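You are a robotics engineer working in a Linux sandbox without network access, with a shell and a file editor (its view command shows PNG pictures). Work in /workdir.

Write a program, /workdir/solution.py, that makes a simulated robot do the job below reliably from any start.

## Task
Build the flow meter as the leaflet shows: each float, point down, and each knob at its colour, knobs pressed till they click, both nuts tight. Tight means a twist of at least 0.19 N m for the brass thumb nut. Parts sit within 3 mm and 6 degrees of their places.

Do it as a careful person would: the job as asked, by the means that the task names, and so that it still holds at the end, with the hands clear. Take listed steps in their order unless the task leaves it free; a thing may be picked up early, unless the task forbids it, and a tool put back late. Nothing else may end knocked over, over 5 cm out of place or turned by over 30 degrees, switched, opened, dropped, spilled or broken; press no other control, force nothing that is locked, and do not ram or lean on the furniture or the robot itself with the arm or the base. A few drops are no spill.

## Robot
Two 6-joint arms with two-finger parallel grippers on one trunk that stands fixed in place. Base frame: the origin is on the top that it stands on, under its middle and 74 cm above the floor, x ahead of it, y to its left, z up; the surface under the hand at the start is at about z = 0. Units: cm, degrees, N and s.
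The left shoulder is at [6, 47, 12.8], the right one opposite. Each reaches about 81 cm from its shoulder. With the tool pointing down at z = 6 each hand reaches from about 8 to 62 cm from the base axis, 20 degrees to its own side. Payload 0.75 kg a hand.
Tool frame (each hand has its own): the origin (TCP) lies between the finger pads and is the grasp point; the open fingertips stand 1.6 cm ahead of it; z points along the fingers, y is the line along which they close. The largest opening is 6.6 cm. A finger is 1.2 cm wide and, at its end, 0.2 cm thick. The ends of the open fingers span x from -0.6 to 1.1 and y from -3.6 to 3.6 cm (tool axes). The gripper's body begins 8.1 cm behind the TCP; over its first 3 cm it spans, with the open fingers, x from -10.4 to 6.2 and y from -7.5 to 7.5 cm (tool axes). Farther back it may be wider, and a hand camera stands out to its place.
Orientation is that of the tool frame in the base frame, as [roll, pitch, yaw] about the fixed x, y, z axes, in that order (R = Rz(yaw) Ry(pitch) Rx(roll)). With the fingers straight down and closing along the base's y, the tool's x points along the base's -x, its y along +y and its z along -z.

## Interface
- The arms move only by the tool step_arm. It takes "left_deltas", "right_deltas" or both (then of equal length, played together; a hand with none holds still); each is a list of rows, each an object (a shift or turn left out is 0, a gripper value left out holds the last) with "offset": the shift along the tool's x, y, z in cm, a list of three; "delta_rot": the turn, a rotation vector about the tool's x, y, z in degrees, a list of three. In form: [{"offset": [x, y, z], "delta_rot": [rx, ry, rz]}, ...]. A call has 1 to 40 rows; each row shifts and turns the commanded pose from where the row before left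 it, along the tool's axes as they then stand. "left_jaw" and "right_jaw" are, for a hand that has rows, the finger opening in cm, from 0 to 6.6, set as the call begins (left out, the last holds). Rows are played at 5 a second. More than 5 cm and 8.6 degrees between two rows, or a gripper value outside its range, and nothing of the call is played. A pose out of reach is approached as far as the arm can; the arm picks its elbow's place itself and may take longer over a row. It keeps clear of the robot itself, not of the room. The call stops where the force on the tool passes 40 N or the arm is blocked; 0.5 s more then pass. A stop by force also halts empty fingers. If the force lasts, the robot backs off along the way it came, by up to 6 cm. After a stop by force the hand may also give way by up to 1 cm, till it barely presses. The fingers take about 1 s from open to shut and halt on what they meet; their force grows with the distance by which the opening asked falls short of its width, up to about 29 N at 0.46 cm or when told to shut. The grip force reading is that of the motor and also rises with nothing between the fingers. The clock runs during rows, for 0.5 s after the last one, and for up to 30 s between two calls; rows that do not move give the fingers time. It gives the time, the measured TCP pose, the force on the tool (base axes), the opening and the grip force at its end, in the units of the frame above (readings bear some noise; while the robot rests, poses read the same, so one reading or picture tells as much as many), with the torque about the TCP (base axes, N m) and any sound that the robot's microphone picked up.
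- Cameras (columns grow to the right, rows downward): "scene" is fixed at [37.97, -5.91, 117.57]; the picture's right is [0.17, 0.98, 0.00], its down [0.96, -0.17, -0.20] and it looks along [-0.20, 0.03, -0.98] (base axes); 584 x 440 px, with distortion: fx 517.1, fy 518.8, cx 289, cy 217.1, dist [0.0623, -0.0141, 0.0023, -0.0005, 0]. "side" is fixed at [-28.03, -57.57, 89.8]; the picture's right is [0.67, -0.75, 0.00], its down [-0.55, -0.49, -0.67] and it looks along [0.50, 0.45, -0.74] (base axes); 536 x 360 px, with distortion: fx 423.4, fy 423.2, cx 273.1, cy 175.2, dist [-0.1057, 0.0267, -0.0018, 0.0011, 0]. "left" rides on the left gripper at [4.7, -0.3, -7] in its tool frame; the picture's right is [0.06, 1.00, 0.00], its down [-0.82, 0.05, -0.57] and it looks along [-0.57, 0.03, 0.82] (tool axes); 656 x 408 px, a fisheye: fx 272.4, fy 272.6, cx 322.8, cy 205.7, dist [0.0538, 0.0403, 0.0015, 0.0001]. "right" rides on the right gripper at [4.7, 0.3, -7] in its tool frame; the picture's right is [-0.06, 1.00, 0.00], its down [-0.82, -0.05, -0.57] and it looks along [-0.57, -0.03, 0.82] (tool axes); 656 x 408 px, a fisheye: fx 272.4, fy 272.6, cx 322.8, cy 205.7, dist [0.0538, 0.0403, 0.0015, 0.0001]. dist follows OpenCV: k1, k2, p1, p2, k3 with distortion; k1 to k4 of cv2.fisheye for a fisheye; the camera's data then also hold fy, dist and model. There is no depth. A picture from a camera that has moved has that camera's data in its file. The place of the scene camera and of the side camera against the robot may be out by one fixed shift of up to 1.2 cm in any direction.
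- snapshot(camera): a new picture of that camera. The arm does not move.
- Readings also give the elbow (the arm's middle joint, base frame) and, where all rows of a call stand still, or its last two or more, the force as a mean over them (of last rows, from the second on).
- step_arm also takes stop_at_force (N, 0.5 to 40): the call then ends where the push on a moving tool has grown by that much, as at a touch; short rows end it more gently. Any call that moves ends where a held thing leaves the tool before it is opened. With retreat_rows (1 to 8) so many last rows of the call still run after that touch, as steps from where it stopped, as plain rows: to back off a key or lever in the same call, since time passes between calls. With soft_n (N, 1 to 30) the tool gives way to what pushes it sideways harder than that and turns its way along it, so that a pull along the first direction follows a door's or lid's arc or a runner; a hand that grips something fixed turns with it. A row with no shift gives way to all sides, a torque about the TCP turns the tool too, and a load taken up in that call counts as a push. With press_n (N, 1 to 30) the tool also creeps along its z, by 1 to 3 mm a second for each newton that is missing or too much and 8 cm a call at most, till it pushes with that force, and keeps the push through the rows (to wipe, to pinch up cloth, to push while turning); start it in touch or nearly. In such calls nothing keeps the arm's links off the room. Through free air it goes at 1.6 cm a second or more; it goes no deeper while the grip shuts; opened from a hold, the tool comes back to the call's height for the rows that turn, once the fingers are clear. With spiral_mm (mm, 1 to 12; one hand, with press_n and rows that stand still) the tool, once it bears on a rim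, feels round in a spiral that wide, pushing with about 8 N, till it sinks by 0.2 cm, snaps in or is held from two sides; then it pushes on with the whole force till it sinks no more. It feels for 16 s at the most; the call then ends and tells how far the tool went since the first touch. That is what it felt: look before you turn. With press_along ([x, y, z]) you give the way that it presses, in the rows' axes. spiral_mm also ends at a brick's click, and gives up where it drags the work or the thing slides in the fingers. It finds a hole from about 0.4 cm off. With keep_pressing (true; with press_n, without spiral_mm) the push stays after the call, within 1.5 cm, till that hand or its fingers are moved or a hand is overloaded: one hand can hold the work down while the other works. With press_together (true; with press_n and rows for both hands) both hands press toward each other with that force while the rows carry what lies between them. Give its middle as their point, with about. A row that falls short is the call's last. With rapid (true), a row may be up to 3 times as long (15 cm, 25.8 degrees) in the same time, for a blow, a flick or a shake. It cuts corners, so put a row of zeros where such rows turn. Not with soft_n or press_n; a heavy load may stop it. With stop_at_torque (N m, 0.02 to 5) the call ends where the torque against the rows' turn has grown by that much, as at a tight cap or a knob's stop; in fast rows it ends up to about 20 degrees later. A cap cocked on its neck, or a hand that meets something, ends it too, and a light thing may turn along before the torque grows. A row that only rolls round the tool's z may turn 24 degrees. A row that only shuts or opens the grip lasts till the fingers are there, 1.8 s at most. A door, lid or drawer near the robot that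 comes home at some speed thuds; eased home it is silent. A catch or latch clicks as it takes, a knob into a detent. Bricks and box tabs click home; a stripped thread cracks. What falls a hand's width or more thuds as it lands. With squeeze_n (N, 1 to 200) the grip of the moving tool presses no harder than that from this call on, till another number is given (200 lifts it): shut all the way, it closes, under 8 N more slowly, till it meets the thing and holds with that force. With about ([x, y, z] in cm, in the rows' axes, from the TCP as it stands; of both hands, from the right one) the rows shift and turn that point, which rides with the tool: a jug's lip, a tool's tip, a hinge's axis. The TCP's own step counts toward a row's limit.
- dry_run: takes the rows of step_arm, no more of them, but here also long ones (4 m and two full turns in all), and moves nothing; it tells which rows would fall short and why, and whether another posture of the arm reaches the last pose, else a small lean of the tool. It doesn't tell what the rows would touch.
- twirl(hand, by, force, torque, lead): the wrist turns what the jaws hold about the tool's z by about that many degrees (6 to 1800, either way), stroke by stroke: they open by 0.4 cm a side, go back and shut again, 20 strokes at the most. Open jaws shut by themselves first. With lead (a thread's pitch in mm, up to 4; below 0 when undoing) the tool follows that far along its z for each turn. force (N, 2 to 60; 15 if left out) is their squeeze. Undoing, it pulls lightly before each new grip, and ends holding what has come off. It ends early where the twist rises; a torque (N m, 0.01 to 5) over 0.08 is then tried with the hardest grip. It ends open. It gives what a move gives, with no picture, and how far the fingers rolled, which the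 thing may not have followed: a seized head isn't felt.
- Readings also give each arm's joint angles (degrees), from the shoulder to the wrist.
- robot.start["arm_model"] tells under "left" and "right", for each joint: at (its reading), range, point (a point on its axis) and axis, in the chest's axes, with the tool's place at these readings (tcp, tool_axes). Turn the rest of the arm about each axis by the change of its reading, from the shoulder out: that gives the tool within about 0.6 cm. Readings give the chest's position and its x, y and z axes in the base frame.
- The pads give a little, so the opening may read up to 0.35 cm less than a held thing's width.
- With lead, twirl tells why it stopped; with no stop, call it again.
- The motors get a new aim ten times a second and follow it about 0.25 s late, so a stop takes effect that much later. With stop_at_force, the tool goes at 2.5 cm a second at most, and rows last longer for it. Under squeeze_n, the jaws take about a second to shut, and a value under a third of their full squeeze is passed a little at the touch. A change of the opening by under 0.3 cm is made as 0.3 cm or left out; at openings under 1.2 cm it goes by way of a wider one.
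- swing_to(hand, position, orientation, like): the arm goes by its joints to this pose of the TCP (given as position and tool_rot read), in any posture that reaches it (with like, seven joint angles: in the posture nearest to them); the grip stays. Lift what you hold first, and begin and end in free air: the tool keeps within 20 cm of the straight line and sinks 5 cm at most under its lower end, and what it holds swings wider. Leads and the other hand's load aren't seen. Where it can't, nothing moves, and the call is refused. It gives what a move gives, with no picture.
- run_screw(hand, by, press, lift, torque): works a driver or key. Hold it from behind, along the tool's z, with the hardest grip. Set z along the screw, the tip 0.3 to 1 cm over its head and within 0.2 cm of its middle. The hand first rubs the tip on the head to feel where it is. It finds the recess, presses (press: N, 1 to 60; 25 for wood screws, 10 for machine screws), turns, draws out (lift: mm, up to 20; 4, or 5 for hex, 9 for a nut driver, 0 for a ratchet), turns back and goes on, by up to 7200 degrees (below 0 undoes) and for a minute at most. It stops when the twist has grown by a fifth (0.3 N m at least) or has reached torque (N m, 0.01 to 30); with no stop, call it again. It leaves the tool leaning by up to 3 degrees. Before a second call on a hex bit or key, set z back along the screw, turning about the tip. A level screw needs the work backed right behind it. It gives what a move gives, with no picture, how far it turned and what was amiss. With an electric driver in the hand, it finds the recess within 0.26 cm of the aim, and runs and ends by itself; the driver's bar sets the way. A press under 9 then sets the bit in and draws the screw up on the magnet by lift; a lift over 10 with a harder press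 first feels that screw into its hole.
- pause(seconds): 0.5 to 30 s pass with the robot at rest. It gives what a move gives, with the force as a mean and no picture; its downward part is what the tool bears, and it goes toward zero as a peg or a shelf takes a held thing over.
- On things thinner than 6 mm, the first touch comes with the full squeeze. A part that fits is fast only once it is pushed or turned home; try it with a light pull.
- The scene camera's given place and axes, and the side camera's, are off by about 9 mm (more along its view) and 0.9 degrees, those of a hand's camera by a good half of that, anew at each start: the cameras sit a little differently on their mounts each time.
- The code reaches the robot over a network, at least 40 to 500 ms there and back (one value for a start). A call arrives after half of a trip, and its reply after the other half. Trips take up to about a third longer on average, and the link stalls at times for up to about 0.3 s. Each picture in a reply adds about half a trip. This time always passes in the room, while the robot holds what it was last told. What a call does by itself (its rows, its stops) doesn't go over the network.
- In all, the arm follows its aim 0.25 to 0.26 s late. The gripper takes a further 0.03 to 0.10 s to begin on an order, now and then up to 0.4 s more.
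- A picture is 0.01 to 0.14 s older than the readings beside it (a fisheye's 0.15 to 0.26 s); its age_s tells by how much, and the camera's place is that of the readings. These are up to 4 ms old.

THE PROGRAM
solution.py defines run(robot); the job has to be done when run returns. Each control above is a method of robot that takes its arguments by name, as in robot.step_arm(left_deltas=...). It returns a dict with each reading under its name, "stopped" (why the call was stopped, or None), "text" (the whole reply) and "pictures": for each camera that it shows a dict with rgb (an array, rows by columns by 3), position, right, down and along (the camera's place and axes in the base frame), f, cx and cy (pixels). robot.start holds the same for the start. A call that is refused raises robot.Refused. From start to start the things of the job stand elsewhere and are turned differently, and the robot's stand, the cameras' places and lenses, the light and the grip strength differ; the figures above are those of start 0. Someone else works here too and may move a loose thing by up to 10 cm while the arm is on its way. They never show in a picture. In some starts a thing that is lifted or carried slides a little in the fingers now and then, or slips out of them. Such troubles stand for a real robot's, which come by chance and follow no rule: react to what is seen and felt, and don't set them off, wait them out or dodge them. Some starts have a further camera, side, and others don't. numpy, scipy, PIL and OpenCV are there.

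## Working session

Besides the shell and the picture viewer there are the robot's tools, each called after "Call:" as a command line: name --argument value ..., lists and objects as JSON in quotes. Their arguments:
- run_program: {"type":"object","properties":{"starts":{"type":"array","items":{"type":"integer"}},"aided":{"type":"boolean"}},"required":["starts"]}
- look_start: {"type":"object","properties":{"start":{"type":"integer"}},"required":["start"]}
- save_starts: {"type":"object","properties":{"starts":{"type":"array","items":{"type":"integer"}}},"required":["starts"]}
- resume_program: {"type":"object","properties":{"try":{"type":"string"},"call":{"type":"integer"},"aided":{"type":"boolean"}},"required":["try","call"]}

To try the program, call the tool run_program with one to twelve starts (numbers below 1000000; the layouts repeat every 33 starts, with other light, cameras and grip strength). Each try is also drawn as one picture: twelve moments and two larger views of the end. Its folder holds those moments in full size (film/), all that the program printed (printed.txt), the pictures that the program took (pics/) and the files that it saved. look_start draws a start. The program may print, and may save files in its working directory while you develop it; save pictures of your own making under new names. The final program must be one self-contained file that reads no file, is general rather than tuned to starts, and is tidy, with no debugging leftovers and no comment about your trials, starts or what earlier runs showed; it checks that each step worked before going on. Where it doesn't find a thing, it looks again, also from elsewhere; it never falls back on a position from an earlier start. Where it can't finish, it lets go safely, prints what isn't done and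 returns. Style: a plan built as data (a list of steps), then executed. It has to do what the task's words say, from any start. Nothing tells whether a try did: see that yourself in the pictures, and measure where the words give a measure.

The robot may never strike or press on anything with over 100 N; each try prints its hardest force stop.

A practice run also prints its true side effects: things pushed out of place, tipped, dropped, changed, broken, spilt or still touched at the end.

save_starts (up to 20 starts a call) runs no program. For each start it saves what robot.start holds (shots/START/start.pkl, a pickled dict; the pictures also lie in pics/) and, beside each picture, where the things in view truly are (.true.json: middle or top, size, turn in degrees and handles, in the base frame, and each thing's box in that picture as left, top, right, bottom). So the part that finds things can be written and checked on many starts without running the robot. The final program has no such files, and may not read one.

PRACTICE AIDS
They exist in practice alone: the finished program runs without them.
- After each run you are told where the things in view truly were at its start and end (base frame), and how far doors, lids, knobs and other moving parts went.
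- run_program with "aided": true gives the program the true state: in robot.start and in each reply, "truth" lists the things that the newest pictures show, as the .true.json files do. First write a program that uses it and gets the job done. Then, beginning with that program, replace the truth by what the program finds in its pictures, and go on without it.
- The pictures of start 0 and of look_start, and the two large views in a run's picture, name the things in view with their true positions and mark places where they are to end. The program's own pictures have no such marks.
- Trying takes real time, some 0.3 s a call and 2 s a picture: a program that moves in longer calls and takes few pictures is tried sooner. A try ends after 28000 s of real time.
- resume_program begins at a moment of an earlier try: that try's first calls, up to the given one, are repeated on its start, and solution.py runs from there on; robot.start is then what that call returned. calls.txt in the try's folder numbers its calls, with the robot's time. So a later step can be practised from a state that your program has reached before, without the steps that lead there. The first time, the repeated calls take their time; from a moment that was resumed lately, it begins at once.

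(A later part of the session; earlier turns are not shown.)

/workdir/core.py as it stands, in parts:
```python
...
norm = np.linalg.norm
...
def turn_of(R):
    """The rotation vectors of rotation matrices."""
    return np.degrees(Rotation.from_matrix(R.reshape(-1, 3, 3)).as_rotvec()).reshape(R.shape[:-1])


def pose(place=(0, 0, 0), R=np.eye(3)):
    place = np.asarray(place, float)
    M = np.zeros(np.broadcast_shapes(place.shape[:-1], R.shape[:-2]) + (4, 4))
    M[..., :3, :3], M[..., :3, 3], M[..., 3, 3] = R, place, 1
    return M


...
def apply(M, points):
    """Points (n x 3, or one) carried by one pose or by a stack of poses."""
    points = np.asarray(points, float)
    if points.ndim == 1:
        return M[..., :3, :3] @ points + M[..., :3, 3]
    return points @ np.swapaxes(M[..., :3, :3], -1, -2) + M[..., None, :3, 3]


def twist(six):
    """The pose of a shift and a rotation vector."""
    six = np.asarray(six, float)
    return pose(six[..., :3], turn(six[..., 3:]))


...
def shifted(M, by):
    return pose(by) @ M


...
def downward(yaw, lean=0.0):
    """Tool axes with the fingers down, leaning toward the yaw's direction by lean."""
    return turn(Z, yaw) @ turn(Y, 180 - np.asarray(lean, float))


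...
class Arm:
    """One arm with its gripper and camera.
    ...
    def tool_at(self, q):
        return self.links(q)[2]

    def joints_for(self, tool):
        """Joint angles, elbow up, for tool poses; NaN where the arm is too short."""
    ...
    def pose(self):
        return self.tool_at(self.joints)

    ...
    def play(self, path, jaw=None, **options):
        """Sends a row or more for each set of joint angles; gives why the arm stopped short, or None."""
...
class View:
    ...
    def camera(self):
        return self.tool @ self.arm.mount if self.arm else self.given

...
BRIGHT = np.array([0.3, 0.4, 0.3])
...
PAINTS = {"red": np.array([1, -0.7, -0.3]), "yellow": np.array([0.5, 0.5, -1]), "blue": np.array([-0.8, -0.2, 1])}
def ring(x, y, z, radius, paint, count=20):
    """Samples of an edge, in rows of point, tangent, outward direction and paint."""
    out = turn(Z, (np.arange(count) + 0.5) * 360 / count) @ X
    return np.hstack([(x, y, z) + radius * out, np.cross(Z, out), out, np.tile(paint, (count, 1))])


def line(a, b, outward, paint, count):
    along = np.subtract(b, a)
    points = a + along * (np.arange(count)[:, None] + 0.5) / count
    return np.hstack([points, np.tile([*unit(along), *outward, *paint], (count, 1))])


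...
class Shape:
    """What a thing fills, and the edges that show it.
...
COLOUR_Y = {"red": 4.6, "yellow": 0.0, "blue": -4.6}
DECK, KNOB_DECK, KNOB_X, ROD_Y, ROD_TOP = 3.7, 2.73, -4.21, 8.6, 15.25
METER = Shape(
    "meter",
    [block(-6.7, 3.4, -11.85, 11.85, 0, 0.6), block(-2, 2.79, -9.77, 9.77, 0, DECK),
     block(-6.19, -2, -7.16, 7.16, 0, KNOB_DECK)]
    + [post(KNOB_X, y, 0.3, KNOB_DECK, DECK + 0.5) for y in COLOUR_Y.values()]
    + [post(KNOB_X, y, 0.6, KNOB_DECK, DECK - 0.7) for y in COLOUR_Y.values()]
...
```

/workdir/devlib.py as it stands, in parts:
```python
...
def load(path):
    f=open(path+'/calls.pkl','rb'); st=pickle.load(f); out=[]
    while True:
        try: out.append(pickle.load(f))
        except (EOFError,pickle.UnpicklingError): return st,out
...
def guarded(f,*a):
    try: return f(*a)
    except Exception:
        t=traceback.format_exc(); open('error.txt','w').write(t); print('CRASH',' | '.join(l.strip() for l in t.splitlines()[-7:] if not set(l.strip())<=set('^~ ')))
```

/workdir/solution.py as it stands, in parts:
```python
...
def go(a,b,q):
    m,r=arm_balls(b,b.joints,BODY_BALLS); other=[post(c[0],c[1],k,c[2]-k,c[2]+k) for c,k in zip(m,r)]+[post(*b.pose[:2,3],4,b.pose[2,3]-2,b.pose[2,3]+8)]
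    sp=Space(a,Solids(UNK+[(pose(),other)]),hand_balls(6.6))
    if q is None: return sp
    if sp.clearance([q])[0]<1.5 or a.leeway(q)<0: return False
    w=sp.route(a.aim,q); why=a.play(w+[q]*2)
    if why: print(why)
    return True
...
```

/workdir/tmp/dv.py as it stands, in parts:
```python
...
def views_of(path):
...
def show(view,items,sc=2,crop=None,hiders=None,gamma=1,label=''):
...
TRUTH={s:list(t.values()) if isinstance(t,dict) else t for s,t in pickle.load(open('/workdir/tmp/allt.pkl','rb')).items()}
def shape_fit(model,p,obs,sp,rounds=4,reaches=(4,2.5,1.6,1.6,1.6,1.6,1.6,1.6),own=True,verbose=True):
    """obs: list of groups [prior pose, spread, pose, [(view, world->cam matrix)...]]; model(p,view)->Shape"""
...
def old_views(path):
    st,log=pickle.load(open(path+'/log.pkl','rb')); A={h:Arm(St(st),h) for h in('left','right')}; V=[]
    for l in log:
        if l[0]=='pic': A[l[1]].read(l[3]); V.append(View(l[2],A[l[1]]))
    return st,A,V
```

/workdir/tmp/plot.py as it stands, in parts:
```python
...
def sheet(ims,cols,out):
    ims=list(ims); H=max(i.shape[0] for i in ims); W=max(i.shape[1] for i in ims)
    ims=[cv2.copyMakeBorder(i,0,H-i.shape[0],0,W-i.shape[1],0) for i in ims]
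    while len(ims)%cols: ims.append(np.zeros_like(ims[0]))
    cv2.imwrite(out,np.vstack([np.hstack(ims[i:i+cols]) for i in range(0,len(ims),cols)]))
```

```bash
cd /workdir && python3 - <<'E'
import sys; sys.path.insert(0,'tmp')
from dv import *
from collections import Counter
c=Counter()
for s,T in TRUTH.items():
    for t in T:
        c[(t['name'].split()[-1] if 'float' in t['name'] or 'knob' in t['name'] else t['name'],round(t.get('tilt',0) or 0),t['centre'][2],tuple(t['size']))]+=1
for k in sorted(c): print(k,c[k])
print(TRUTH[0][0])
st,A,V=old_views('runs/006_start0'); print(len(V)); d=pickle.load(open('tmp/v6.pkl','rb')); print(type(d), d.keys() if isinstance(d,dict) else len(d))
E
cat tmp/c2.py; ls runs runs/006_start0/pics | head -80
```

```text
('backing plate', 0, 5.3, (14.0, 0.4, 9.4)) 33
('float', 0, 1.1, (1.3, 1.3, 2.2)) 75
('float', 0, 1.7, (1.3, 1.3, 2.2)) 2
('float', 0, 2.6, (1.3, 1.3, 2.2)) 22
('flow tube', 0, 5.1, (2.0, 2.0, 9.0)) 99
('head bar', 0, 0.8, (19.6, 4.4, 1.6)) 33
('knob', 0, 0.9, (2.0, 2.0, 1.8)) 99
('outlet stopper', 0, 2.3, (2.3, 2.3, 4.6)) 92
('outlet stopper', 0, 2.9, (2.3, 2.3, 4.6)) 2
('outlet stopper', 68, 1.6, (2.3, 2.3, 4.6)) 1
('outlet stopper', 90, 1.1, (2.3, 2.3, 4.6)) 3
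('outlet stopper', 106, 0.9, (2.3, 2.3, 4.6)) 1
('spacer sleeve', 0, 4.9, (1.3, 1.3, 8.5)) 66
{'name': 'flow tube', 'centre': [42.6, 31.1, 5.1], 'size': [2.0, 2.0, 9.0], 'yaw': -87.0, 'tilt': 0, 'foot_top_z': [0.6, 9.6]}
42
<class 'list'> 42
from dv import *
out={}
for s in (0,3,4,13,23,28):
    st,A,V=views_of(f'runs/010_start{s}'); a=A['left']; obs=[]; t=time.time()
    for i,v in enumerate(V[8:]):
        sc,M=Plan([v]).meter()
        f=fit(METER,M,[v],(.4,.4,1.2,2.5,2.5,2),tries=1500); print(f'{sc:.2f}/{f.support:.2f}/{f.count:.0f}',end=' ')
        if f.support>.45: obs.append((8+i,inverse(v.camera)@f.pose,f.information))
    print(time.time()-t); out[s]=obs
pickle.dump(out,open('tmp/c2.pkl','wb'))
v=V[9]; P=Plan([v]); m,k=P.tints[0]
sheet([show(v,[(METER,v.camera@obs[1][1])],1)]+[cv2.cvtColor(np.uint8(40+215*x*k-40*(1-k)),cv2.COLOR_GRAY2BGR) for x in m.values()],3,'tmp/a.png')
runs:
003_start31
004_start0
005_start0
006_start0
007_start0
007_start1
007_start2
007_start3
008_start0
008_start1
009_start1
010_start0
010_start13
010_start23
010_start28
010_start3
010_start4

runs/006_start0/pics:
000_left.json
000_left.png
000_right.json
000_right.png
000_scene.json
000_scene.png
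000_side.json
000_side.png
065_left.json
065_left.png
068_left.json
068_left.png
070_left.json
070_left.png
072_left.json
072_left.png
075_left.json
075_left.png
077_left.json
077_left.png
080_left.json
080_left.png
139_right.json
139_right.png
141_right.json
141_right.png
143_right.json
143_right.png
145_right.json
145_right.png
148_right.json
148_right.png
150_right.json
150_right.png
152_right.json
152_right.png
154_left.json
154_left.png
156_left.json
156_left.png
159_left.json
159_left.png
161_left.json
161_left.png
163_left.json
163_left.png
165_left.json
165_left.png
168_left.json
168_left.png
170_left.json
170_left.png
172_left.json
172_left.png
174_left.json
174_left.png
176_left.json
176_left.png
178_right.json
178_right.png
```

```bash
cd /workdir && python3 - <<'E'
import sys; sys.path.insert(0,'tmp')
from dv import *
st,A,V=old_views('runs/006_start0'); d=pickle.load(open('tmp/v6.pkl','rb')); print(type(d[0]), d[14] if not isinstance(d[14],dict) else d[14].keys())
ims=[]
for i in range(14,42):
    im=cv2.resize(V[i].rgb[:,:,::-1],None,fx=.5,fy=.5,interpolation=cv2.INTER_AREA); cv2.putText(im,str(i),(3,14),0,.5,(0,255,255)); ims.append(im)
sheet(ims,5,'tmp/a.png')
E
cat tmp/d1.py tmp/d2.py | head -50
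```

```text
<class 'tuple'> ({'position': array([36.64, 25.95, 24.61]), 'right': array([-0.06,  1.  , -0.  ]), 'down': array([0.91, 0.06, 0.41]), 'along': array([ 0.41,  0.02, -0.91]), 'f': 272.4, 'cx': 322.8, 'cy': 205.7, 'fy': 272.6, 'dist': array([0.05, 0.04, 0.  , 0.  ]), 'model': 'fisheye', 'age_s': 0.206, 'rgb': array([[[3, 1, 2],
        [2, 1, 2],
        [2, 0, 1],
        ...,
        [0, 0, 1],
        [1, 0, 0],
        [0, 0, 0]],

       [[2, 2, 2],
        [4, 3, 4],
        [3, 1, 3],
        ...,
        [0, 1, 0],
        [1, 2, 1],
        [0, 0, 0]],

       [[0, 0, 1],
        [2, 3, 3],
        [3, 2, 3],
        ...,
        [2, 1, 1],
        [2, 2, 3],
        [1, 1, 2]],

       ...,

       [[2, 2, 2],
        [0, 0, 0],
        [1, 1, 1],
        ...,
        [0, 0, 0],
        [0, 0, 0],
        [0, 0, 0]],

       [[2, 2, 2],
        [0, 0, 0],
        [0, 0, 0],
        ...,
        [0, 0, 0],
        [0, 1, 1],
        [0, 0, 1]],

       [[0, 0, 0],
        [0, 0, 0],
        [0, 0, 0],
        ...,
        [0, 0, 1],
        [2, 1, 2],
        [1, 1, 0]]], shape=(408, 656, 3), dtype=uint8)}, array([[-0.09,  0.89,  0.45, 37.27],
       [ 1.  ,  0.08,  0.04, 25.1 ],
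       [ 0.  ,  0.45, -0.89, 23.81],
       [ 0.  ,  0.  ,  0.  ,  1.  ]]), array([[ 0.06, -0.82, -0.57,  4.53],
       [ 1.  ,  0.05,  0.04, -0.51],
       [-0.01, -0.57,  0.82, -6.58],
       [ 0.  ,  0.  ,  0.  ,  1.  ]]), 6.57)
import sys; sys.path.insert(0,'/workdir')
from lib1 import *
np.set_printoptions(precision=2,suppress=True,linewidth=200)
st,log=pickle.load(open('runs/006_start0/log.pkl','rb'))
im=np.full((900,1800,3),255,np.uint8)
for hi,h in enumerate(('left','right')):
    K=Kin(st,h); L=[l for l in log if l[0]=='move' and l[1]==h][1:47]
    for b in range(2):
        E=[];Tq=[];DQ=[];qp=None
        for l in L[b*23:b*23+23]:
            r=l[3]; qm=np.array(r[h+'_joint angles'])[J6]; M=pose(r,h); qc=K.ik(l[2],qm); qi=K.ik(M,qm); _,J=K.jac(qi)
            F=np.r_[r[h+'_mean force'],r[h+'_wrist_torque']]; tq=np.degrees(J[:3].T@F[:3])/100+J[3:].T@F[3:]
            if qp is not None: E.append(qc-qi);Tq.append(tq);DQ.append(qi-qp)
            qp=qi
        E,Tq,DQ=map(np.array,(E,Tq,DQ))
        print(h,b,'e range',E.min(0),E.max(0),'half',(E.max(0)-E.min(0))/2,'tq',Tq.min(0),Tq.max(0))
        for j in range(6):
            x0=j*300+150;y0=(hi*2+b)*225+112
            cv2.line(im,(x0-140,y0),(x0+140,y0),(200,200,200));cv2.line(im,(x0,y0-100),(x0,y0+100),(200,200,200))
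            c=(E[:,j].max()+E[:,j].min())/2
            for e,t,d in zip(E[:,j],Tq[:,j],DQ[:,j]):
                cv2.circle(im,(int(x0+d*80),int(y0-(e-c)*180)),3,(255,0,0),-1)
                cv2.circle(im,(int(x0+d*80),int(y0+t/np.abs(Tq[:,j]).max()*60)),2,(0,0,255),-1)
cv2.imwrite('tmp/a.png',im)
import sys; sys.path.insert(0,'/workdir')
from lib1 import *
np.set_printoptions(precision=2,suppress=True,linewidth=200,floatmode='fixed',sign=' ')
st,log=pickle.load(open('runs/006_start0/log.pkl','rb'))
h='left'
K=Kin(st,h); L=[l for l in log if l[0]=='move' and l[1]==h]
qp=qcp=None
for l in L[1:24]:
    r=l[3]; qm=np.array(r[h+'_joint angles'])[J6]; M=pose(r,h); qc=K.ik(l[2],qm); qi=K.ik(M,qm)
    if qp is not None: print(qc-qcp,qi-qp,qc-qi,M[:3,3]-l[2][:3,3])
    qp=qi;qcp=qc
for l in L[-8:]: print(l[2][:3,3],l[3]['left_position'],l[3]['left_joint angles'],[x for x in l[3]['text'].split('\n') if 'short' in x or 'would' in x or 'could' in x or 'note' in x])
print(L[-4][3]['text'][-500:])
```

View /workdir/tmp/a.png

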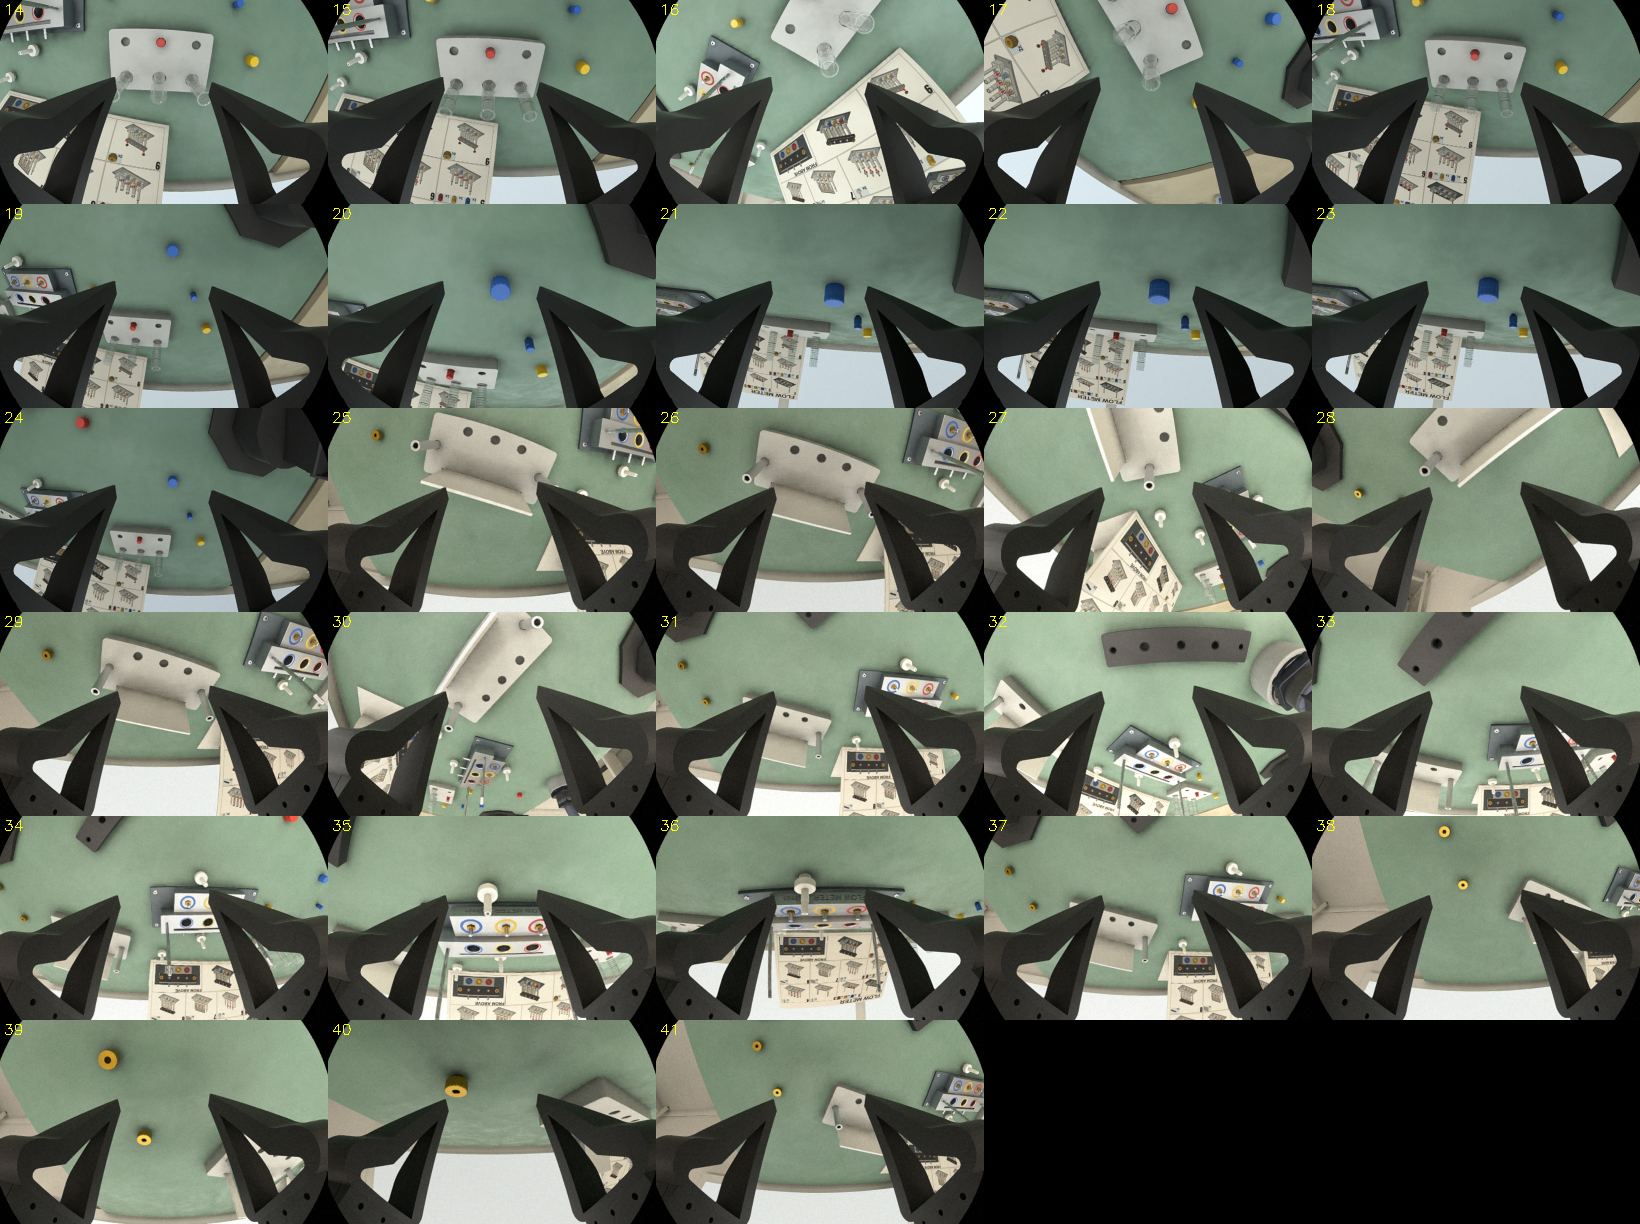

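```bash
cd /workdir && python3 - <<'E'
import sys; sys.path.insert(0,'tmp')
from dv import *
st,A,V=old_views('runs/006_start0')
ims=[]
for i,u,v,w in ((20,402,280,50),(21,403,236,50),(22,350,175,70),(35,320,168,90),(36,298,160,110),(39,288,237,60),(40,256,140,70),(16,345,120,90),(15,322,200,110),(27,330,135,90)):
    im=cv2.resize(np.uint8(255*(V[i].rgb[v-w//2:v+w//2,u-w//2:u+w//2,::-1]/255)**.7),(300,300),interpolation=cv2.INTER_CUBIC); cv2.putText(im,str(i),(3,14),0,.5,(0,255,255)); ims.append(im)
sheet(ims,5,'tmp/a.png')
E
```

```text
(no output)
```

View /workdir/tmp/a.png

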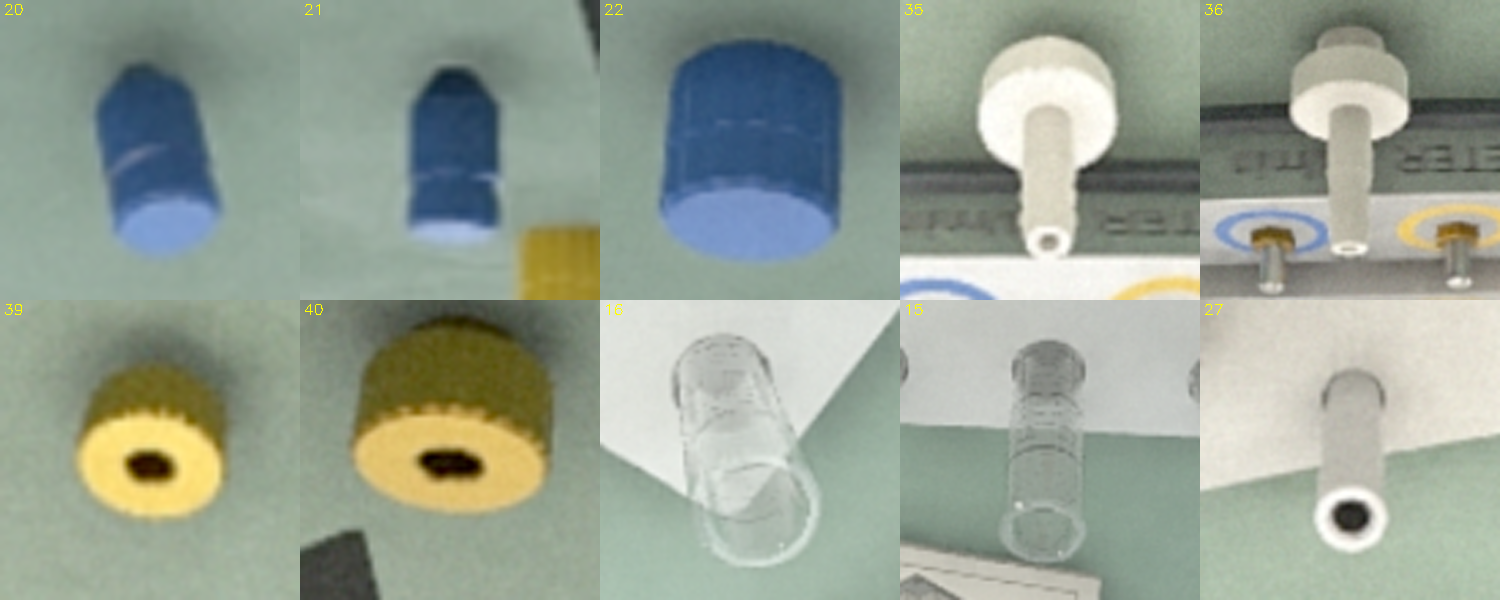

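```bash
cd /workdir && cat > tmp/s1.py <<'E'
from dv import *
D=pickle.load(open('tmp/c3.pkl','rb'))
def meter(p,v):
    kx,kd,r1,r2,r3,x0,x1,y1,xf,yf,r4=p; kd=DECK-kd
    return Shape('m',METER.solids,np.vstack([e for c,y in COLOUR_Y.items() for e in (ring(kx,y,kd,r1,PAINTS[c]),ring(kx,y,kd,r2,-PAINTS[c]),ring(0,y,DECK,r3,PAINTS[c]))]
     +[line((x,-9.4,DECK),(x,9.4,DECK),s*X,BRIGHT,28) for x,s in((x0,-1),(x1,1))]+[line((-1.7,s*y1,DECK),(2.4,s*y1,DECK),s*Y,BRIGHT,7) for s in(1,-1)]
     +[line((xf,-6.8,kd),(xf,6.8,kd),-X,BRIGHT,20)]+[line((-5.9,s*yf,kd),(-2.6,s*yf,kd),s*Y,BRIGHT,6) for s in(1,-1)]))
obs=[]
for s,d in D.items():
    st,A,V=views_of(f'runs/010_start{s}'); A['left'].mount=d['mount']
    for i,M,H in d['meter']: obs.append([M,[1,1,1,3,3,3],M,[(V[i],np.eye(4))]])
p=shape_fit(meter,[-4.21,.97,1.477,1.098,1.418,-2,2.79,9.77,-6.187,7.156,1],obs,[.2]*11,6)
ims=[]
for o in obs[::4]:
    v=o[3][0][0]; ims.append(show(v,[(meter(p,v),v.camera@o[2])],2,(260,200)))
sheet(ims,3,'tmp/a.png')
E
python3 tmp/s1.py
```

```text
rms 0.143 support 0.92 
p  [-4.205, 0.98, 1.482, 1.093, 1.421, -1.998, 2.807, 9.778, -6.183, 7.16, 1.0] 
sd [0.002, 0.004, 0.001, 0.001, 0.001, 0.001, 0.001, 0.002, 0.002, 0.002, 0.06]
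```

View /workdir/tmp/a.png

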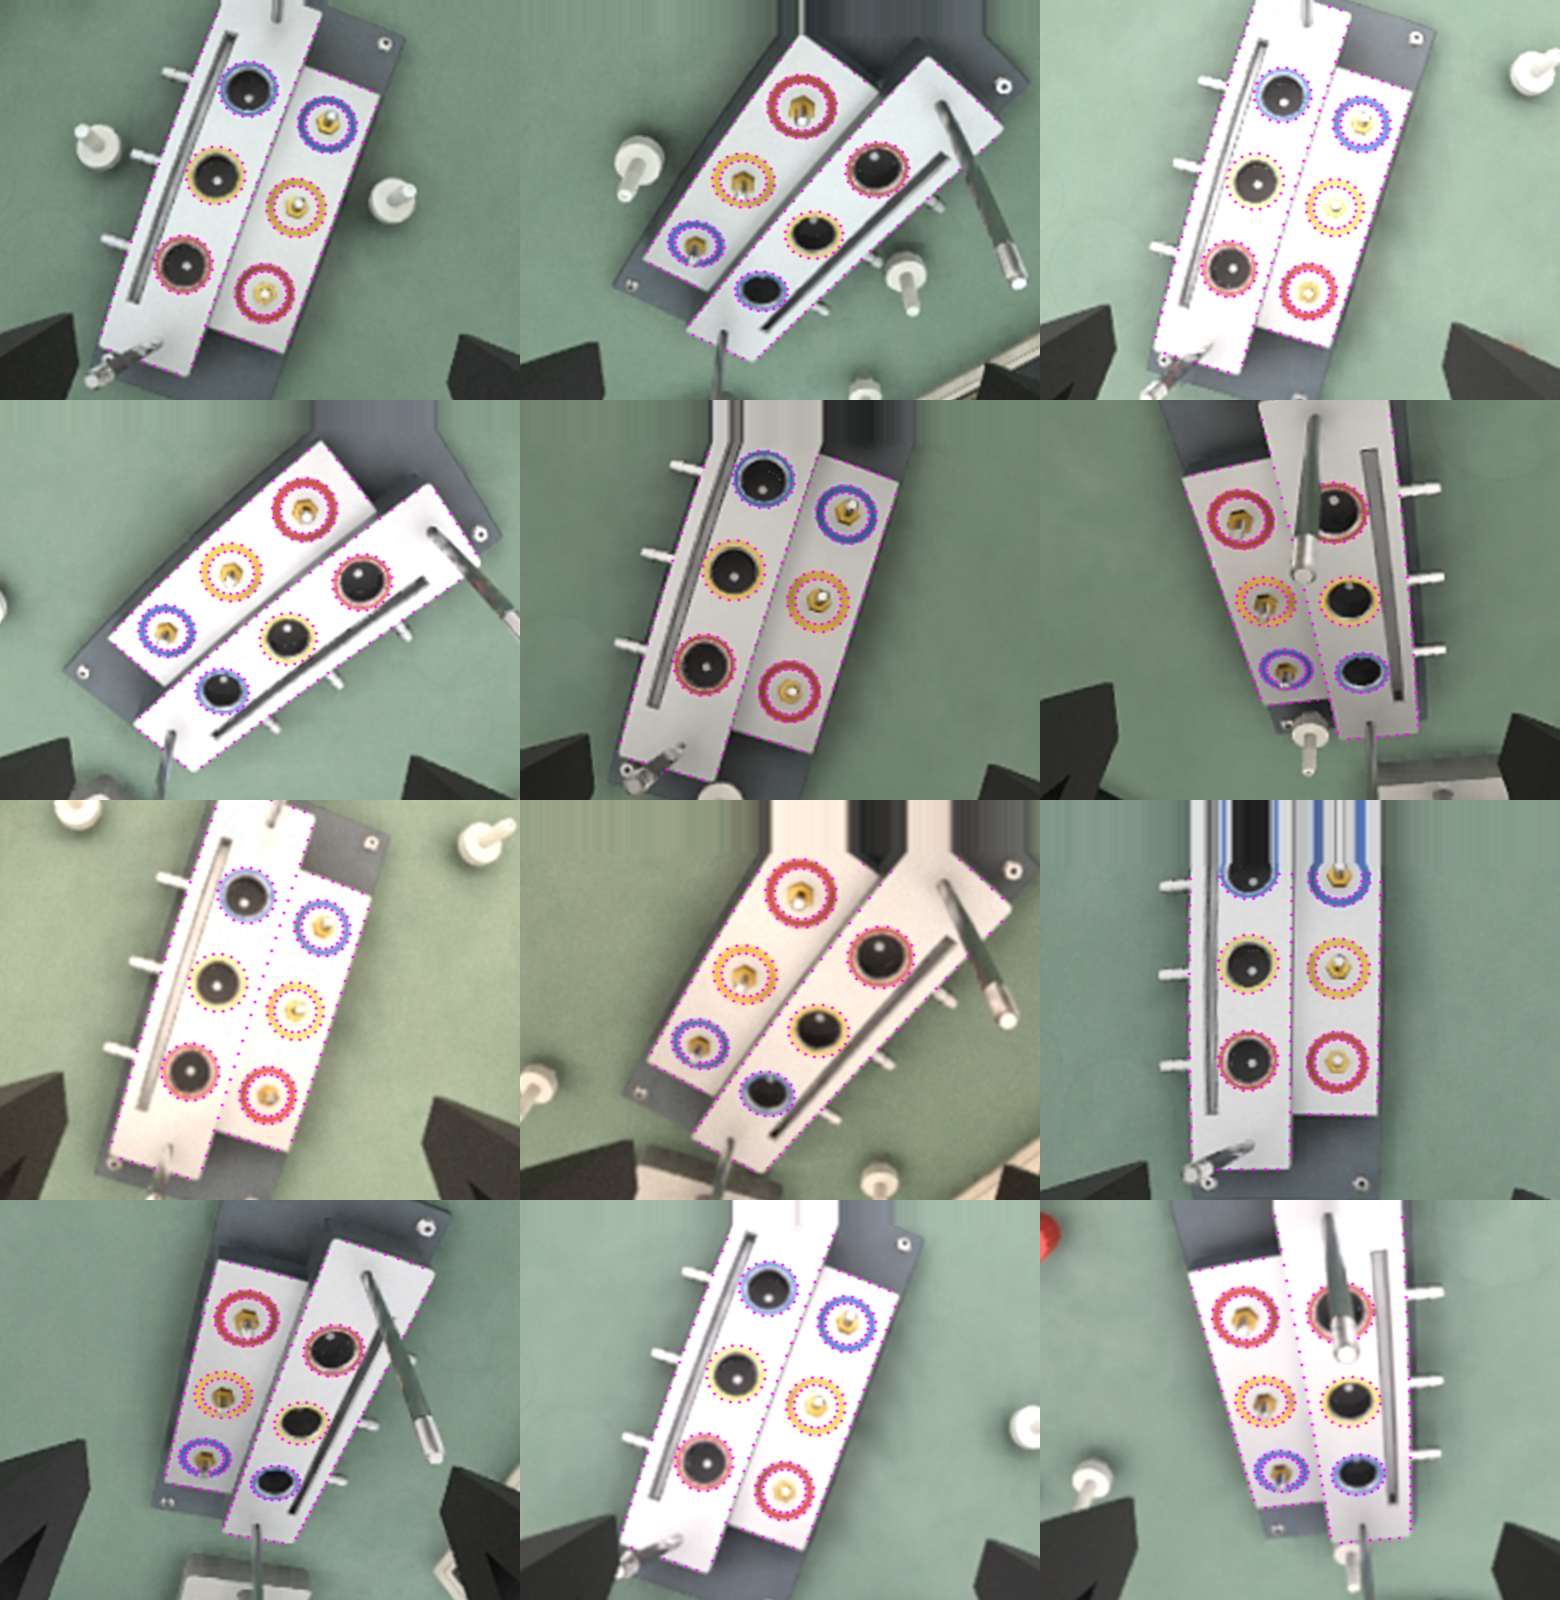

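```bash
cd /workdir && cat > tmp/servo.py <<'E'
import sys,pickle,os; sys.path.insert(0,'/workdir')
from core import *
from devlib import *
sys.path.insert(0,'/workdir/tmp'); from gather import go
SL=np.array([.2,.5,.3,.12,.17,.22])
def main(robot):
    L,R=Arm(robot,'left'),Arm(robot,'right'); rng=np.random.default_rng(1); log=[]
    def polar(a,w,r,z,lean=0,yaw=None): w*=a.outward; return pose([6+r*np.cos(np.radians(w)),a.shoulder[1]+r*np.sin(np.radians(w)),z],downward(w if yaw is None else yaw,lean))
    for a,b in sorted([(L,R),(R,L)],key=lambda ab:-abs(ab[0].pose[1,3])): go(a,b,a.joints_for(polar(a,10,24,26)))
    a,b=L,R; a.sag=np.zeros(6); P=np.array([0,0,3.])
    def follow(path,k=1,rest=0,relax=False):
        path=np.array(path); h=np.clip(np.diff(np.vstack([a.joints,path]),axis=0)/.04,-1,1); c=list(path+a.sag+k*SL*h)
        a.play(c+c[-1:]*rest); a.sag=a.sag+np.abs(h[-1])*(path[-1]-a.joints)
    def err(G): return np.r_[apply(a.pose,P)-apply(G,P),turn_of(a.pose[:3,:3]@G[:3,:3].T)]
    def wrist(G):
        q=a.joints; J=np.array([(apply(a.tool_at(q+e*.01),P)-apply(a.tool_at(q),P))/.01 for e in np.eye(6)[3:5]]).T
        q=q.copy(); q[3:5]-=np.linalg.lstsq(J[:2],err(G)[:2],rcond=None)[0]; return q
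    for bi,(w,r,lean,yaw) in enumerate(((-60,48,0,0),(-55,36,0,-30),(-65,60,25,-40))):
        B=polar(a,w,r,22,lean,yaw); a.play([a.joints_for(B)]*2); a.sag=a.aim-a.joints
        for t in range(16):
            mode='ABCD'[t%4]; G=shifted(B,rng.normal(0,.3,3))
            follow([a.joints_for(shifted(B,np.r_[rng.normal(0,1,2),5]))]); follow([a.joints_for(shifted(G,[0,0,z])) for z in (4,2.5,1.5,.7,0)]); E=[err(G)]; Q=[(a.aim,a.joints)]
            g=a.joints_for(G); d=np.sign(a.joints_for(shifted(G,[0,0,-.5]))-g+1e-4*np.array([1,0,0,1,0,1]))
            for it in range(5):
                if mode=='A': follow([g])
                elif mode=='B': follow([wrist(G) if norm(err(G)[:2])<.25 else g])
                elif mode=='C': follow([g-d*np.array([.35,.8,.8,.5,.6,.5]),g-d*np.array([.35,.8,.8,.5,.6,.5]),g-d*.25,g])
                else: follow([g],k=.6)
                E.append(err(G)); Q.append((a.aim,a.joints))
            H=a.pose
            for z in (.3,.6,.9,1.5):
                G2=shifted(G,[0,0,-z]); follow([a.joints_for(G2)]); E.append(err(G2)); Q.append((a.aim,a.joints))
            log.append((bi,mode,np.array(E),np.array(Q),g))
    pickle.dump(log,open('servo.pkl','wb'))
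    go(a,b,a.joints_for(polar(a,10,24,26)))
def run(robot): guarded(main,robot)
E
cp tmp/servo.py solution.py; cat > tmp/fake.py <<'E'
from dv import *
class Fake:
    class Refused(Exception): pass
    def __init__(s,k=0):
        s.start=pickle.load(open(f'/workdir/shots/{k}/start.pkl','rb')); s.r={k:v for k,v in s.start.items() if k!='pictures'}; s.r.update(stopped=None,text=''); s.n=0
        s.P={h:pose(s.r[h+'_position'],Rotation.from_euler('xyz',s.r[h+'_tool_rot'],degrees=True).as_matrix()) for h in('left','right')}
    def step_arm(s,**k):
        s.n+=1
        for h in s.P:
            rows=k.get(h+'_deltas',[]); assert len(rows)<=40
            for r in rows:
                assert norm(r['offset'])<5 and norm(r['delta_rot'])<8.6; s.P[h]=s.P[h]@twist(np.r_[r['offset'],r['delta_rot']])
            s.r[h+'_position']=s.P[h][:3,3].tolist(); s.r[h+'_tool_rot']=Rotation.from_matrix(s.P[h][:3,:3]).as_euler('xyz',degrees=True).tolist()
            if h+'_jaw' in k: s.r[h+'_grip_width']=k[h+'_jaw']
        return dict(s.r)
    def snapshot(s,camera): return {'pictures':{camera:s.start['pictures'][camera]}}
    def dry_run(s,**k): return {'text':'every row is in reach'}
E
cd tmp && python3 -c "
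from fake import *
import servo; f=Fake(); servo.main(f); print(f.n)"
```

```text
numpy/linalg/_linalg.py:2431: RuntimeWarning: invalid value encountered in det
  r = _umath_linalg.det(a, signature=signature)
Traceback (most recent call last):
  File "<string>", line 3, in <module>
    import servo; f=Fake(); servo.main(f); print(f.n)
                            ~~~~~~~~~~^^^
  File "/workdir/tmp/servo.py", line 22, in main
    follow([a.joints_for(shifted(B,np.r_[rng.normal(0,1,2),5]))]); follow([a.joints_for(shifted(G,[0,0,z])) for z in (4,2.5,1.5,.7,0)]); E=[err(G)]; Q=[(a.aim,a.joints)]
    ~~~~~~^^^^^^^^^^^^^^^^^^^^^^^^^^^^^^^^^^^^^^^^^^^^^^^^^^^^^^^
  File "/workdir/tmp/servo.py", line 13, in follow
    a.play(c+c[-1:]*rest); a.sag=a.sag+np.abs(h[-1])*(path[-1]-a.joints)
    ~~~~~~^^^^^^^^^^^^^^^
  File "/workdir/core.py", line 199, in play
    goals = self.tool_at(self.divide([self.aim, *path], 3.0, 7.0) - self.offsets)
                         ~~~~~~~~~~~^^^^^^^^^^^^^^^^^^^^^^^^^^^^^
  File "/workdir/core.py", line 191, in divide
    moves = 6 * twist_of(inverse(poses[:-1]) @ poses[1:])
                ~~~~~~~~^^^^^^^^^^^^^^^^^^^^^^^^^^^^^^^^^
  File "/workdir/core.py", line 70, in twist_of
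    return np.concatenate([M[..., :3, 3], turn_of(M[..., :3, :3])], -1)
                                          ~~~~~~~^^^^^^^^^^^^^^^^
  File "/workdir/core.py", line 40, in turn_of
    return np.degrees(Rotation.from_matrix(R.reshape(-1, 3, 3)).as_rotvec()).reshape(R.shape[:-1])
                      ~~~~~~~~~~~~~~~~~~~~^^^^^^^^^^^^^^^^^^^^^
  File "scipy/spatial/transform/_rotation.pyx", line 1159, in scipy.spatial.transform._rotation.Rotation.from_matrix
numpy.linalg.LinAlgError: SVD did not converge
```

```bash
cd /workdir && sed -i 's/(-65,60,25,-40)/(-65,56,25,-40)/' tmp/servo.py && cp tmp/servo.py solution.py && cd tmp && python3 -c "
from fake import *
import servo; f=Fake(); servo.main(f); print(f.n)"
```

```text
numpy/linalg/_linalg.py:2431: RuntimeWarning: invalid value encountered in det
  r = _umath_linalg.det(a, signature=signature)
Traceback (most recent call last):
  File "<string>", line 3, in <module>
    import servo; f=Fake(); servo.main(f); print(f.n)
                            ~~~~~~~~~~^^^
  File "/workdir/tmp/servo.py", line 22, in main
    follow([a.joints_for(shifted(B,np.r_[rng.normal(0,1,2),5]))]); follow([a.joints_for(shifted(G,[0,0,z])) for z in (4,2.5,1.5,.7,0)]); E=[err(G)]; Q=[(a.aim,a.joints)]
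    ~~~~~~^^^^^^^^^^^^^^^^^^^^^^^^^^^^^^^^^^^^^^^^^^^^^^^^^^^^^^^
  File "/workdir/tmp/servo.py", line 13, in follow
    a.play(c+c[-1:]*rest); a.sag=a.sag+np.abs(h[-1])*(path[-1]-a.joints)
    ~~~~~~^^^^^^^^^^^^^^^
  File "/workdir/core.py", line 199, in play
    goals = self.tool_at(self.divide([self.aim, *path], 3.0, 7.0) - self.offsets)
                         ~~~~~~~~~~~^^^^^^^^^^^^^^^^^^^^^^^^^^^^^
  File "/workdir/core.py", line 191, in divide
    moves = 6 * twist_of(inverse(poses[:-1]) @ poses[1:])
                ~~~~~~~~^^^^^^^^^^^^^^^^^^^^^^^^^^^^^^^^^
  File "/workdir/core.py", line 70, in twist_of
    return np.concatenate([M[..., :3, 3], turn_of(M[..., :3, :3])], -1)
                                          ~~~~~~~^^^^^^^^^^^^^^^^
  File "/workdir/core.py", line 40, in turn_of
    return np.degrees(Rotation.from_matrix(R.reshape(-1, 3, 3)).as_rotvec()).reshape(R.shape[:-1])
                      ~~~~~~~~~~~~~~~~~~~~^^^^^^^^^^^^^^^^^^^^^
  File "scipy/spatial/transform/_rotation.pyx", line 1159, in scipy.spatial.transform._rotation.Rotation.from_matrix
numpy.linalg.LinAlgError: SVD did not converge
```

```bash
cd /workdir && sed -i 's/(-65,56,25,-40)/(-65,54,25,-40)/; s/(-60,48,0,0)/(-60,46,0,0)/' tmp/servo.py && cp tmp/servo.py solution.py && cd tmp && python3 -c "
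from fake import *
import servo; f=Fake(); servo.main(f); print(f.n)" 2>&1 | tail -3
```

```text
534
```

Call:
run_program --starts '[0,1,2]'

```text
start 0: the program ran to its end; ended at 579 s after 534 calls; force stops 0; side effects: none; picture: runs/011_start0/film.png
truly, at the start (base frame, cm): flow tube middle [42.6, 31.1, 5.1], turned -87.0 degrees; red float middle [37.0, 25.4, 2.6], turned -87.0 degrees; outlet stopper middle [44.4, -9.7, 2.3], turned -124.0 degrees; flow tube middle [42.8, 25.6, 5.1], turned -87.0 degrees; yellow float middle [29.6, 16.3, 1.1], turned 28.0 degrees; outlet stopper middle [38.6, 0.1, 2.3], turned 101.0 degrees; flow tube middle [43.1, 20.1, 5.1], turned -87.0 degrees; blue float middle [28.8, 37.0, 1.1], turned -122.0 degrees; outlet stopper middle [23.2, -2.4, 2.3], turned 104.0 degrees; spacer sleeve middle [41.0, -19.9, 4.9], turned -109.0 degrees; spacer sleeve middle [35.4, -36.6, 4.9], turned -109.0 degrees; backing plate middle [41.8, -29.5, 5.3], turned -109.0 degrees; head bar middle [9.6, -15.2, 0.8], turned 134.0 degrees; red valve knob middle [10.0, 13.8, 0.9], turned 45.0 degrees; yellow valve knob middle [37.6, 42.5, 0.9], turned -62.0 degrees; blue valve knob middle [20.6, 31.7, 0.9], turned 165.0 degrees
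truly, at the end (base frame, cm): flow tube middle [42.6, 31.1, 5.1], turned -87.0 degrees; red float middle [37.0, 25.4, 2.6], turned -87.0 degrees; outlet stopper middle [44.4, -9.7, 2.3], turned -124.0 degrees; flow tube middle [42.8, 25.6, 5.1], turned -87.0 degrees; yellow float middle [29.6, 16.3, 1.1], turned 28.0 degrees; outlet stopper middle [38.6, 0.1, 2.3], turned 101.0 degrees; flow tube middle [43.1, 20.1, 5.1], turned -87.0 degrees; blue float middle [28.8, 37.0, 1.1], turned -122.0 degrees; outlet stopper middle [23.2, -2.4, 2.3], turned 104.0 degrees; spacer sleeve middle [41.0, -19.9, 4.9], turned -109.0 degrees; spacer sleeve middle [35.4, -36.6, 4.9], turned -109.0 degrees; backing plate middle [41.8, -29.5, 5.3], turned -109.0 degrees; head bar middle [9.6, -15.2, 0.8], turned 134.0 degrees; red valve knob middle [10.0, 13.8, 0.9], turned 45.0 degrees; yellow valve knob middle [37.6, 42.5, 0.9], turned -62.0 degrees; blue valve knob middle [20.6, 31.7, 0.9], turned 165.0 degrees

start 1: the program ran to its end; ended at 638 s after 534 calls; force stops 0; side effects: none; picture: runs/011_start1/film.png
truly, at the start (base frame, cm): flow tube middle [40.1, 39.2, 5.1], turned -93.0 degrees; red float middle [34.0, 34.0, 2.6], turned -93.0 degrees; outlet stopper middle [43.3, -12.6, 2.3], turned 5.0 degrees; flow tube middle [39.8, 33.7, 5.1], turned -93.0 degrees; yellow float middle [32.9, 22.6, 1.1], turned 107.0 degrees; outlet stopper middle [19.1, -33.0, 2.3], turned -70.0 degrees; flow tube middle [39.6, 28.2, 5.1], turned -93.0 degrees; blue float middle [31.4, 38.2, 1.1], turned -73.0 degrees; outlet stopper middle [16.4, -12.3, 2.3], turned -49.0 degrees; spacer sleeve middle [33.0, -12.3, 4.9], turned -84.0 degrees; spacer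 sleeve middle [34.7, -29.8, 4.9], turned -84.0 degrees; backing plate middle [37.7, -20.7, 5.3], turned -84.0 degrees; head bar middle [23.3, -10.6, 0.8], turned -86.0 degrees; red valve knob middle [12.6, 12.5, 0.9], turned -51.0 degrees; yellow valve knob middle [24.4, 49.7, 0.9], turned 32.0 degrees; blue valve knob middle [21.2, 32.3, 0.9], turned -152.0 degrees
truly, at the end (base frame, cm): flow tube middle [40.1, 39.2, 5.1], turned -93.0 degrees; red float middle [34.0, 34.0, 2.6], turned -93.0 degrees; outlet stopper middle [43.3, -12.6, 2.3], turned 5.0 degrees; flow tube middle [39.8, 33.7, 5.1], turned -93.0 degrees; yellow float middle [32.9, 22.6, 1.1], turned 107.0 degrees; outlet stopper middle [19.1, -33.0, 2.3], turned -70.0 degrees; flow tube middle [39.6, 28.2, 5.1], turned -93.0 degrees; blue float middle [31.4, 38.2, 1.1], turned -73.0 degrees; outlet stopper middle [16.4, -12.3, 2.3], turned -49.0 degrees; spacer sleeve middle [33.0, -12.3, 4.9], turned -84.0 degrees; spacer sleeve middle [34.7, -29.8, 4.9], turned -84.0 degrees; backing plate middle [37.7, -20.7, 5.3], turned -84.0 degrees; head bar middle [23.3, -10.6, 0.8], turned -86.0 degrees; red valve knob middle [12.6, 12.5, 0.9], turned -51.0 degrees; yellow valve knob middle [24.4, 49.7, 0.9], turned 32.0 degrees; blue valve knob middle [21.2, 32.3, 0.9], turned -152.0 degrees

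start 2: the program ran to its end; ended at 601 s after 534 calls; force stops 0; side effects: none; picture: runs/011_start2/film.png
truly, at the start (base frame, cm): flow tube middle [41.4, 39.6, 5.1], turned -103.0 degrees; red float middle [24.2, 38.6, 1.1], turned -45.0 degrees; outlet stopper middle [41.6, -3.5, 2.3], turned -11.0 degrees; flow tube middle [40.2, 34.2, 5.1], turned -103.0 degrees; yellow float middle [39.0, 25.4, 1.1], turned 108.0 degrees; outlet stopper middle [16.9, -23.5, 2.3], turned 6.0 degrees; flow tube middle [39.0, 28.8, 5.1], turned -103.0 degrees; blue float middle [36.3, 48.2, 1.1], turned 25.0 degrees; outlet stopper middle [34.7, -31.6, 2.3], turned -28.0 degrees; spacer sleeve middle [36.4, -7.6, 4.9], turned -81.0 degrees; spacer sleeve middle [39.3, -25.0, 4.9], turned -81.0 degrees; backing plate middle [41.6, -15.7, 5.3], turned -81.0 degrees; head bar middle [11.2, 2.3, 0.8], turned -109.0 degrees; red valve knob middle [6.0, 22.0, 0.9], turned 32.0 degrees; yellow valve knob middle [30.6, 48.5, 0.9], turned -86.0 degrees; blue valve knob middle [15.3, 34.7, 0.9], turned 114.0 degrees
truly, at the end (base frame, cm): flow tube middle [41.4, 39.6, 5.1], turned -103.0 degrees; red float middle [24.2, 38.6, 1.1], turned -45.0 degrees; outlet stopper middle [41.6, -3.5, 2.3], turned -11.0 degrees; flow tube middle [40.2, 34.2, 5.1], turned -103.0 degrees; yellow float middle [39.0, 25.4, 1.1], turned 108.0 degrees; outlet stopper middle [16.9, -23.5, 2.3], turned 6.0 degrees; flow tube middle [39.0, 28.8, 5.1], turned -103.0 degrees; blue float middle [36.3, 48.2, 1.1], turned 25.0 degrees; outlet stopper middle [34.7, -31.6, 2.3], turned -28.0 degrees; spacer sleeve middle [36.4, -7.6, 4.9], turned -81.0 degrees; spacer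 sleeve middle [39.3, -25.0, 4.9], turned -81.0 degrees; backing plate middle [41.6, -15.7, 5.3], turned -81.0 degrees; head bar middle [11.2, 2.3, 0.8], turned -109.0 degrees; red valve knob middle [6.0, 22.0, 0.9], turned 32.0 degrees; yellow valve knob middle [30.6, 48.5, 0.9], turned -86.0 degrees; blue valve knob middle [15.3, 34.7, 0.9], turned 114.0 degrees
```

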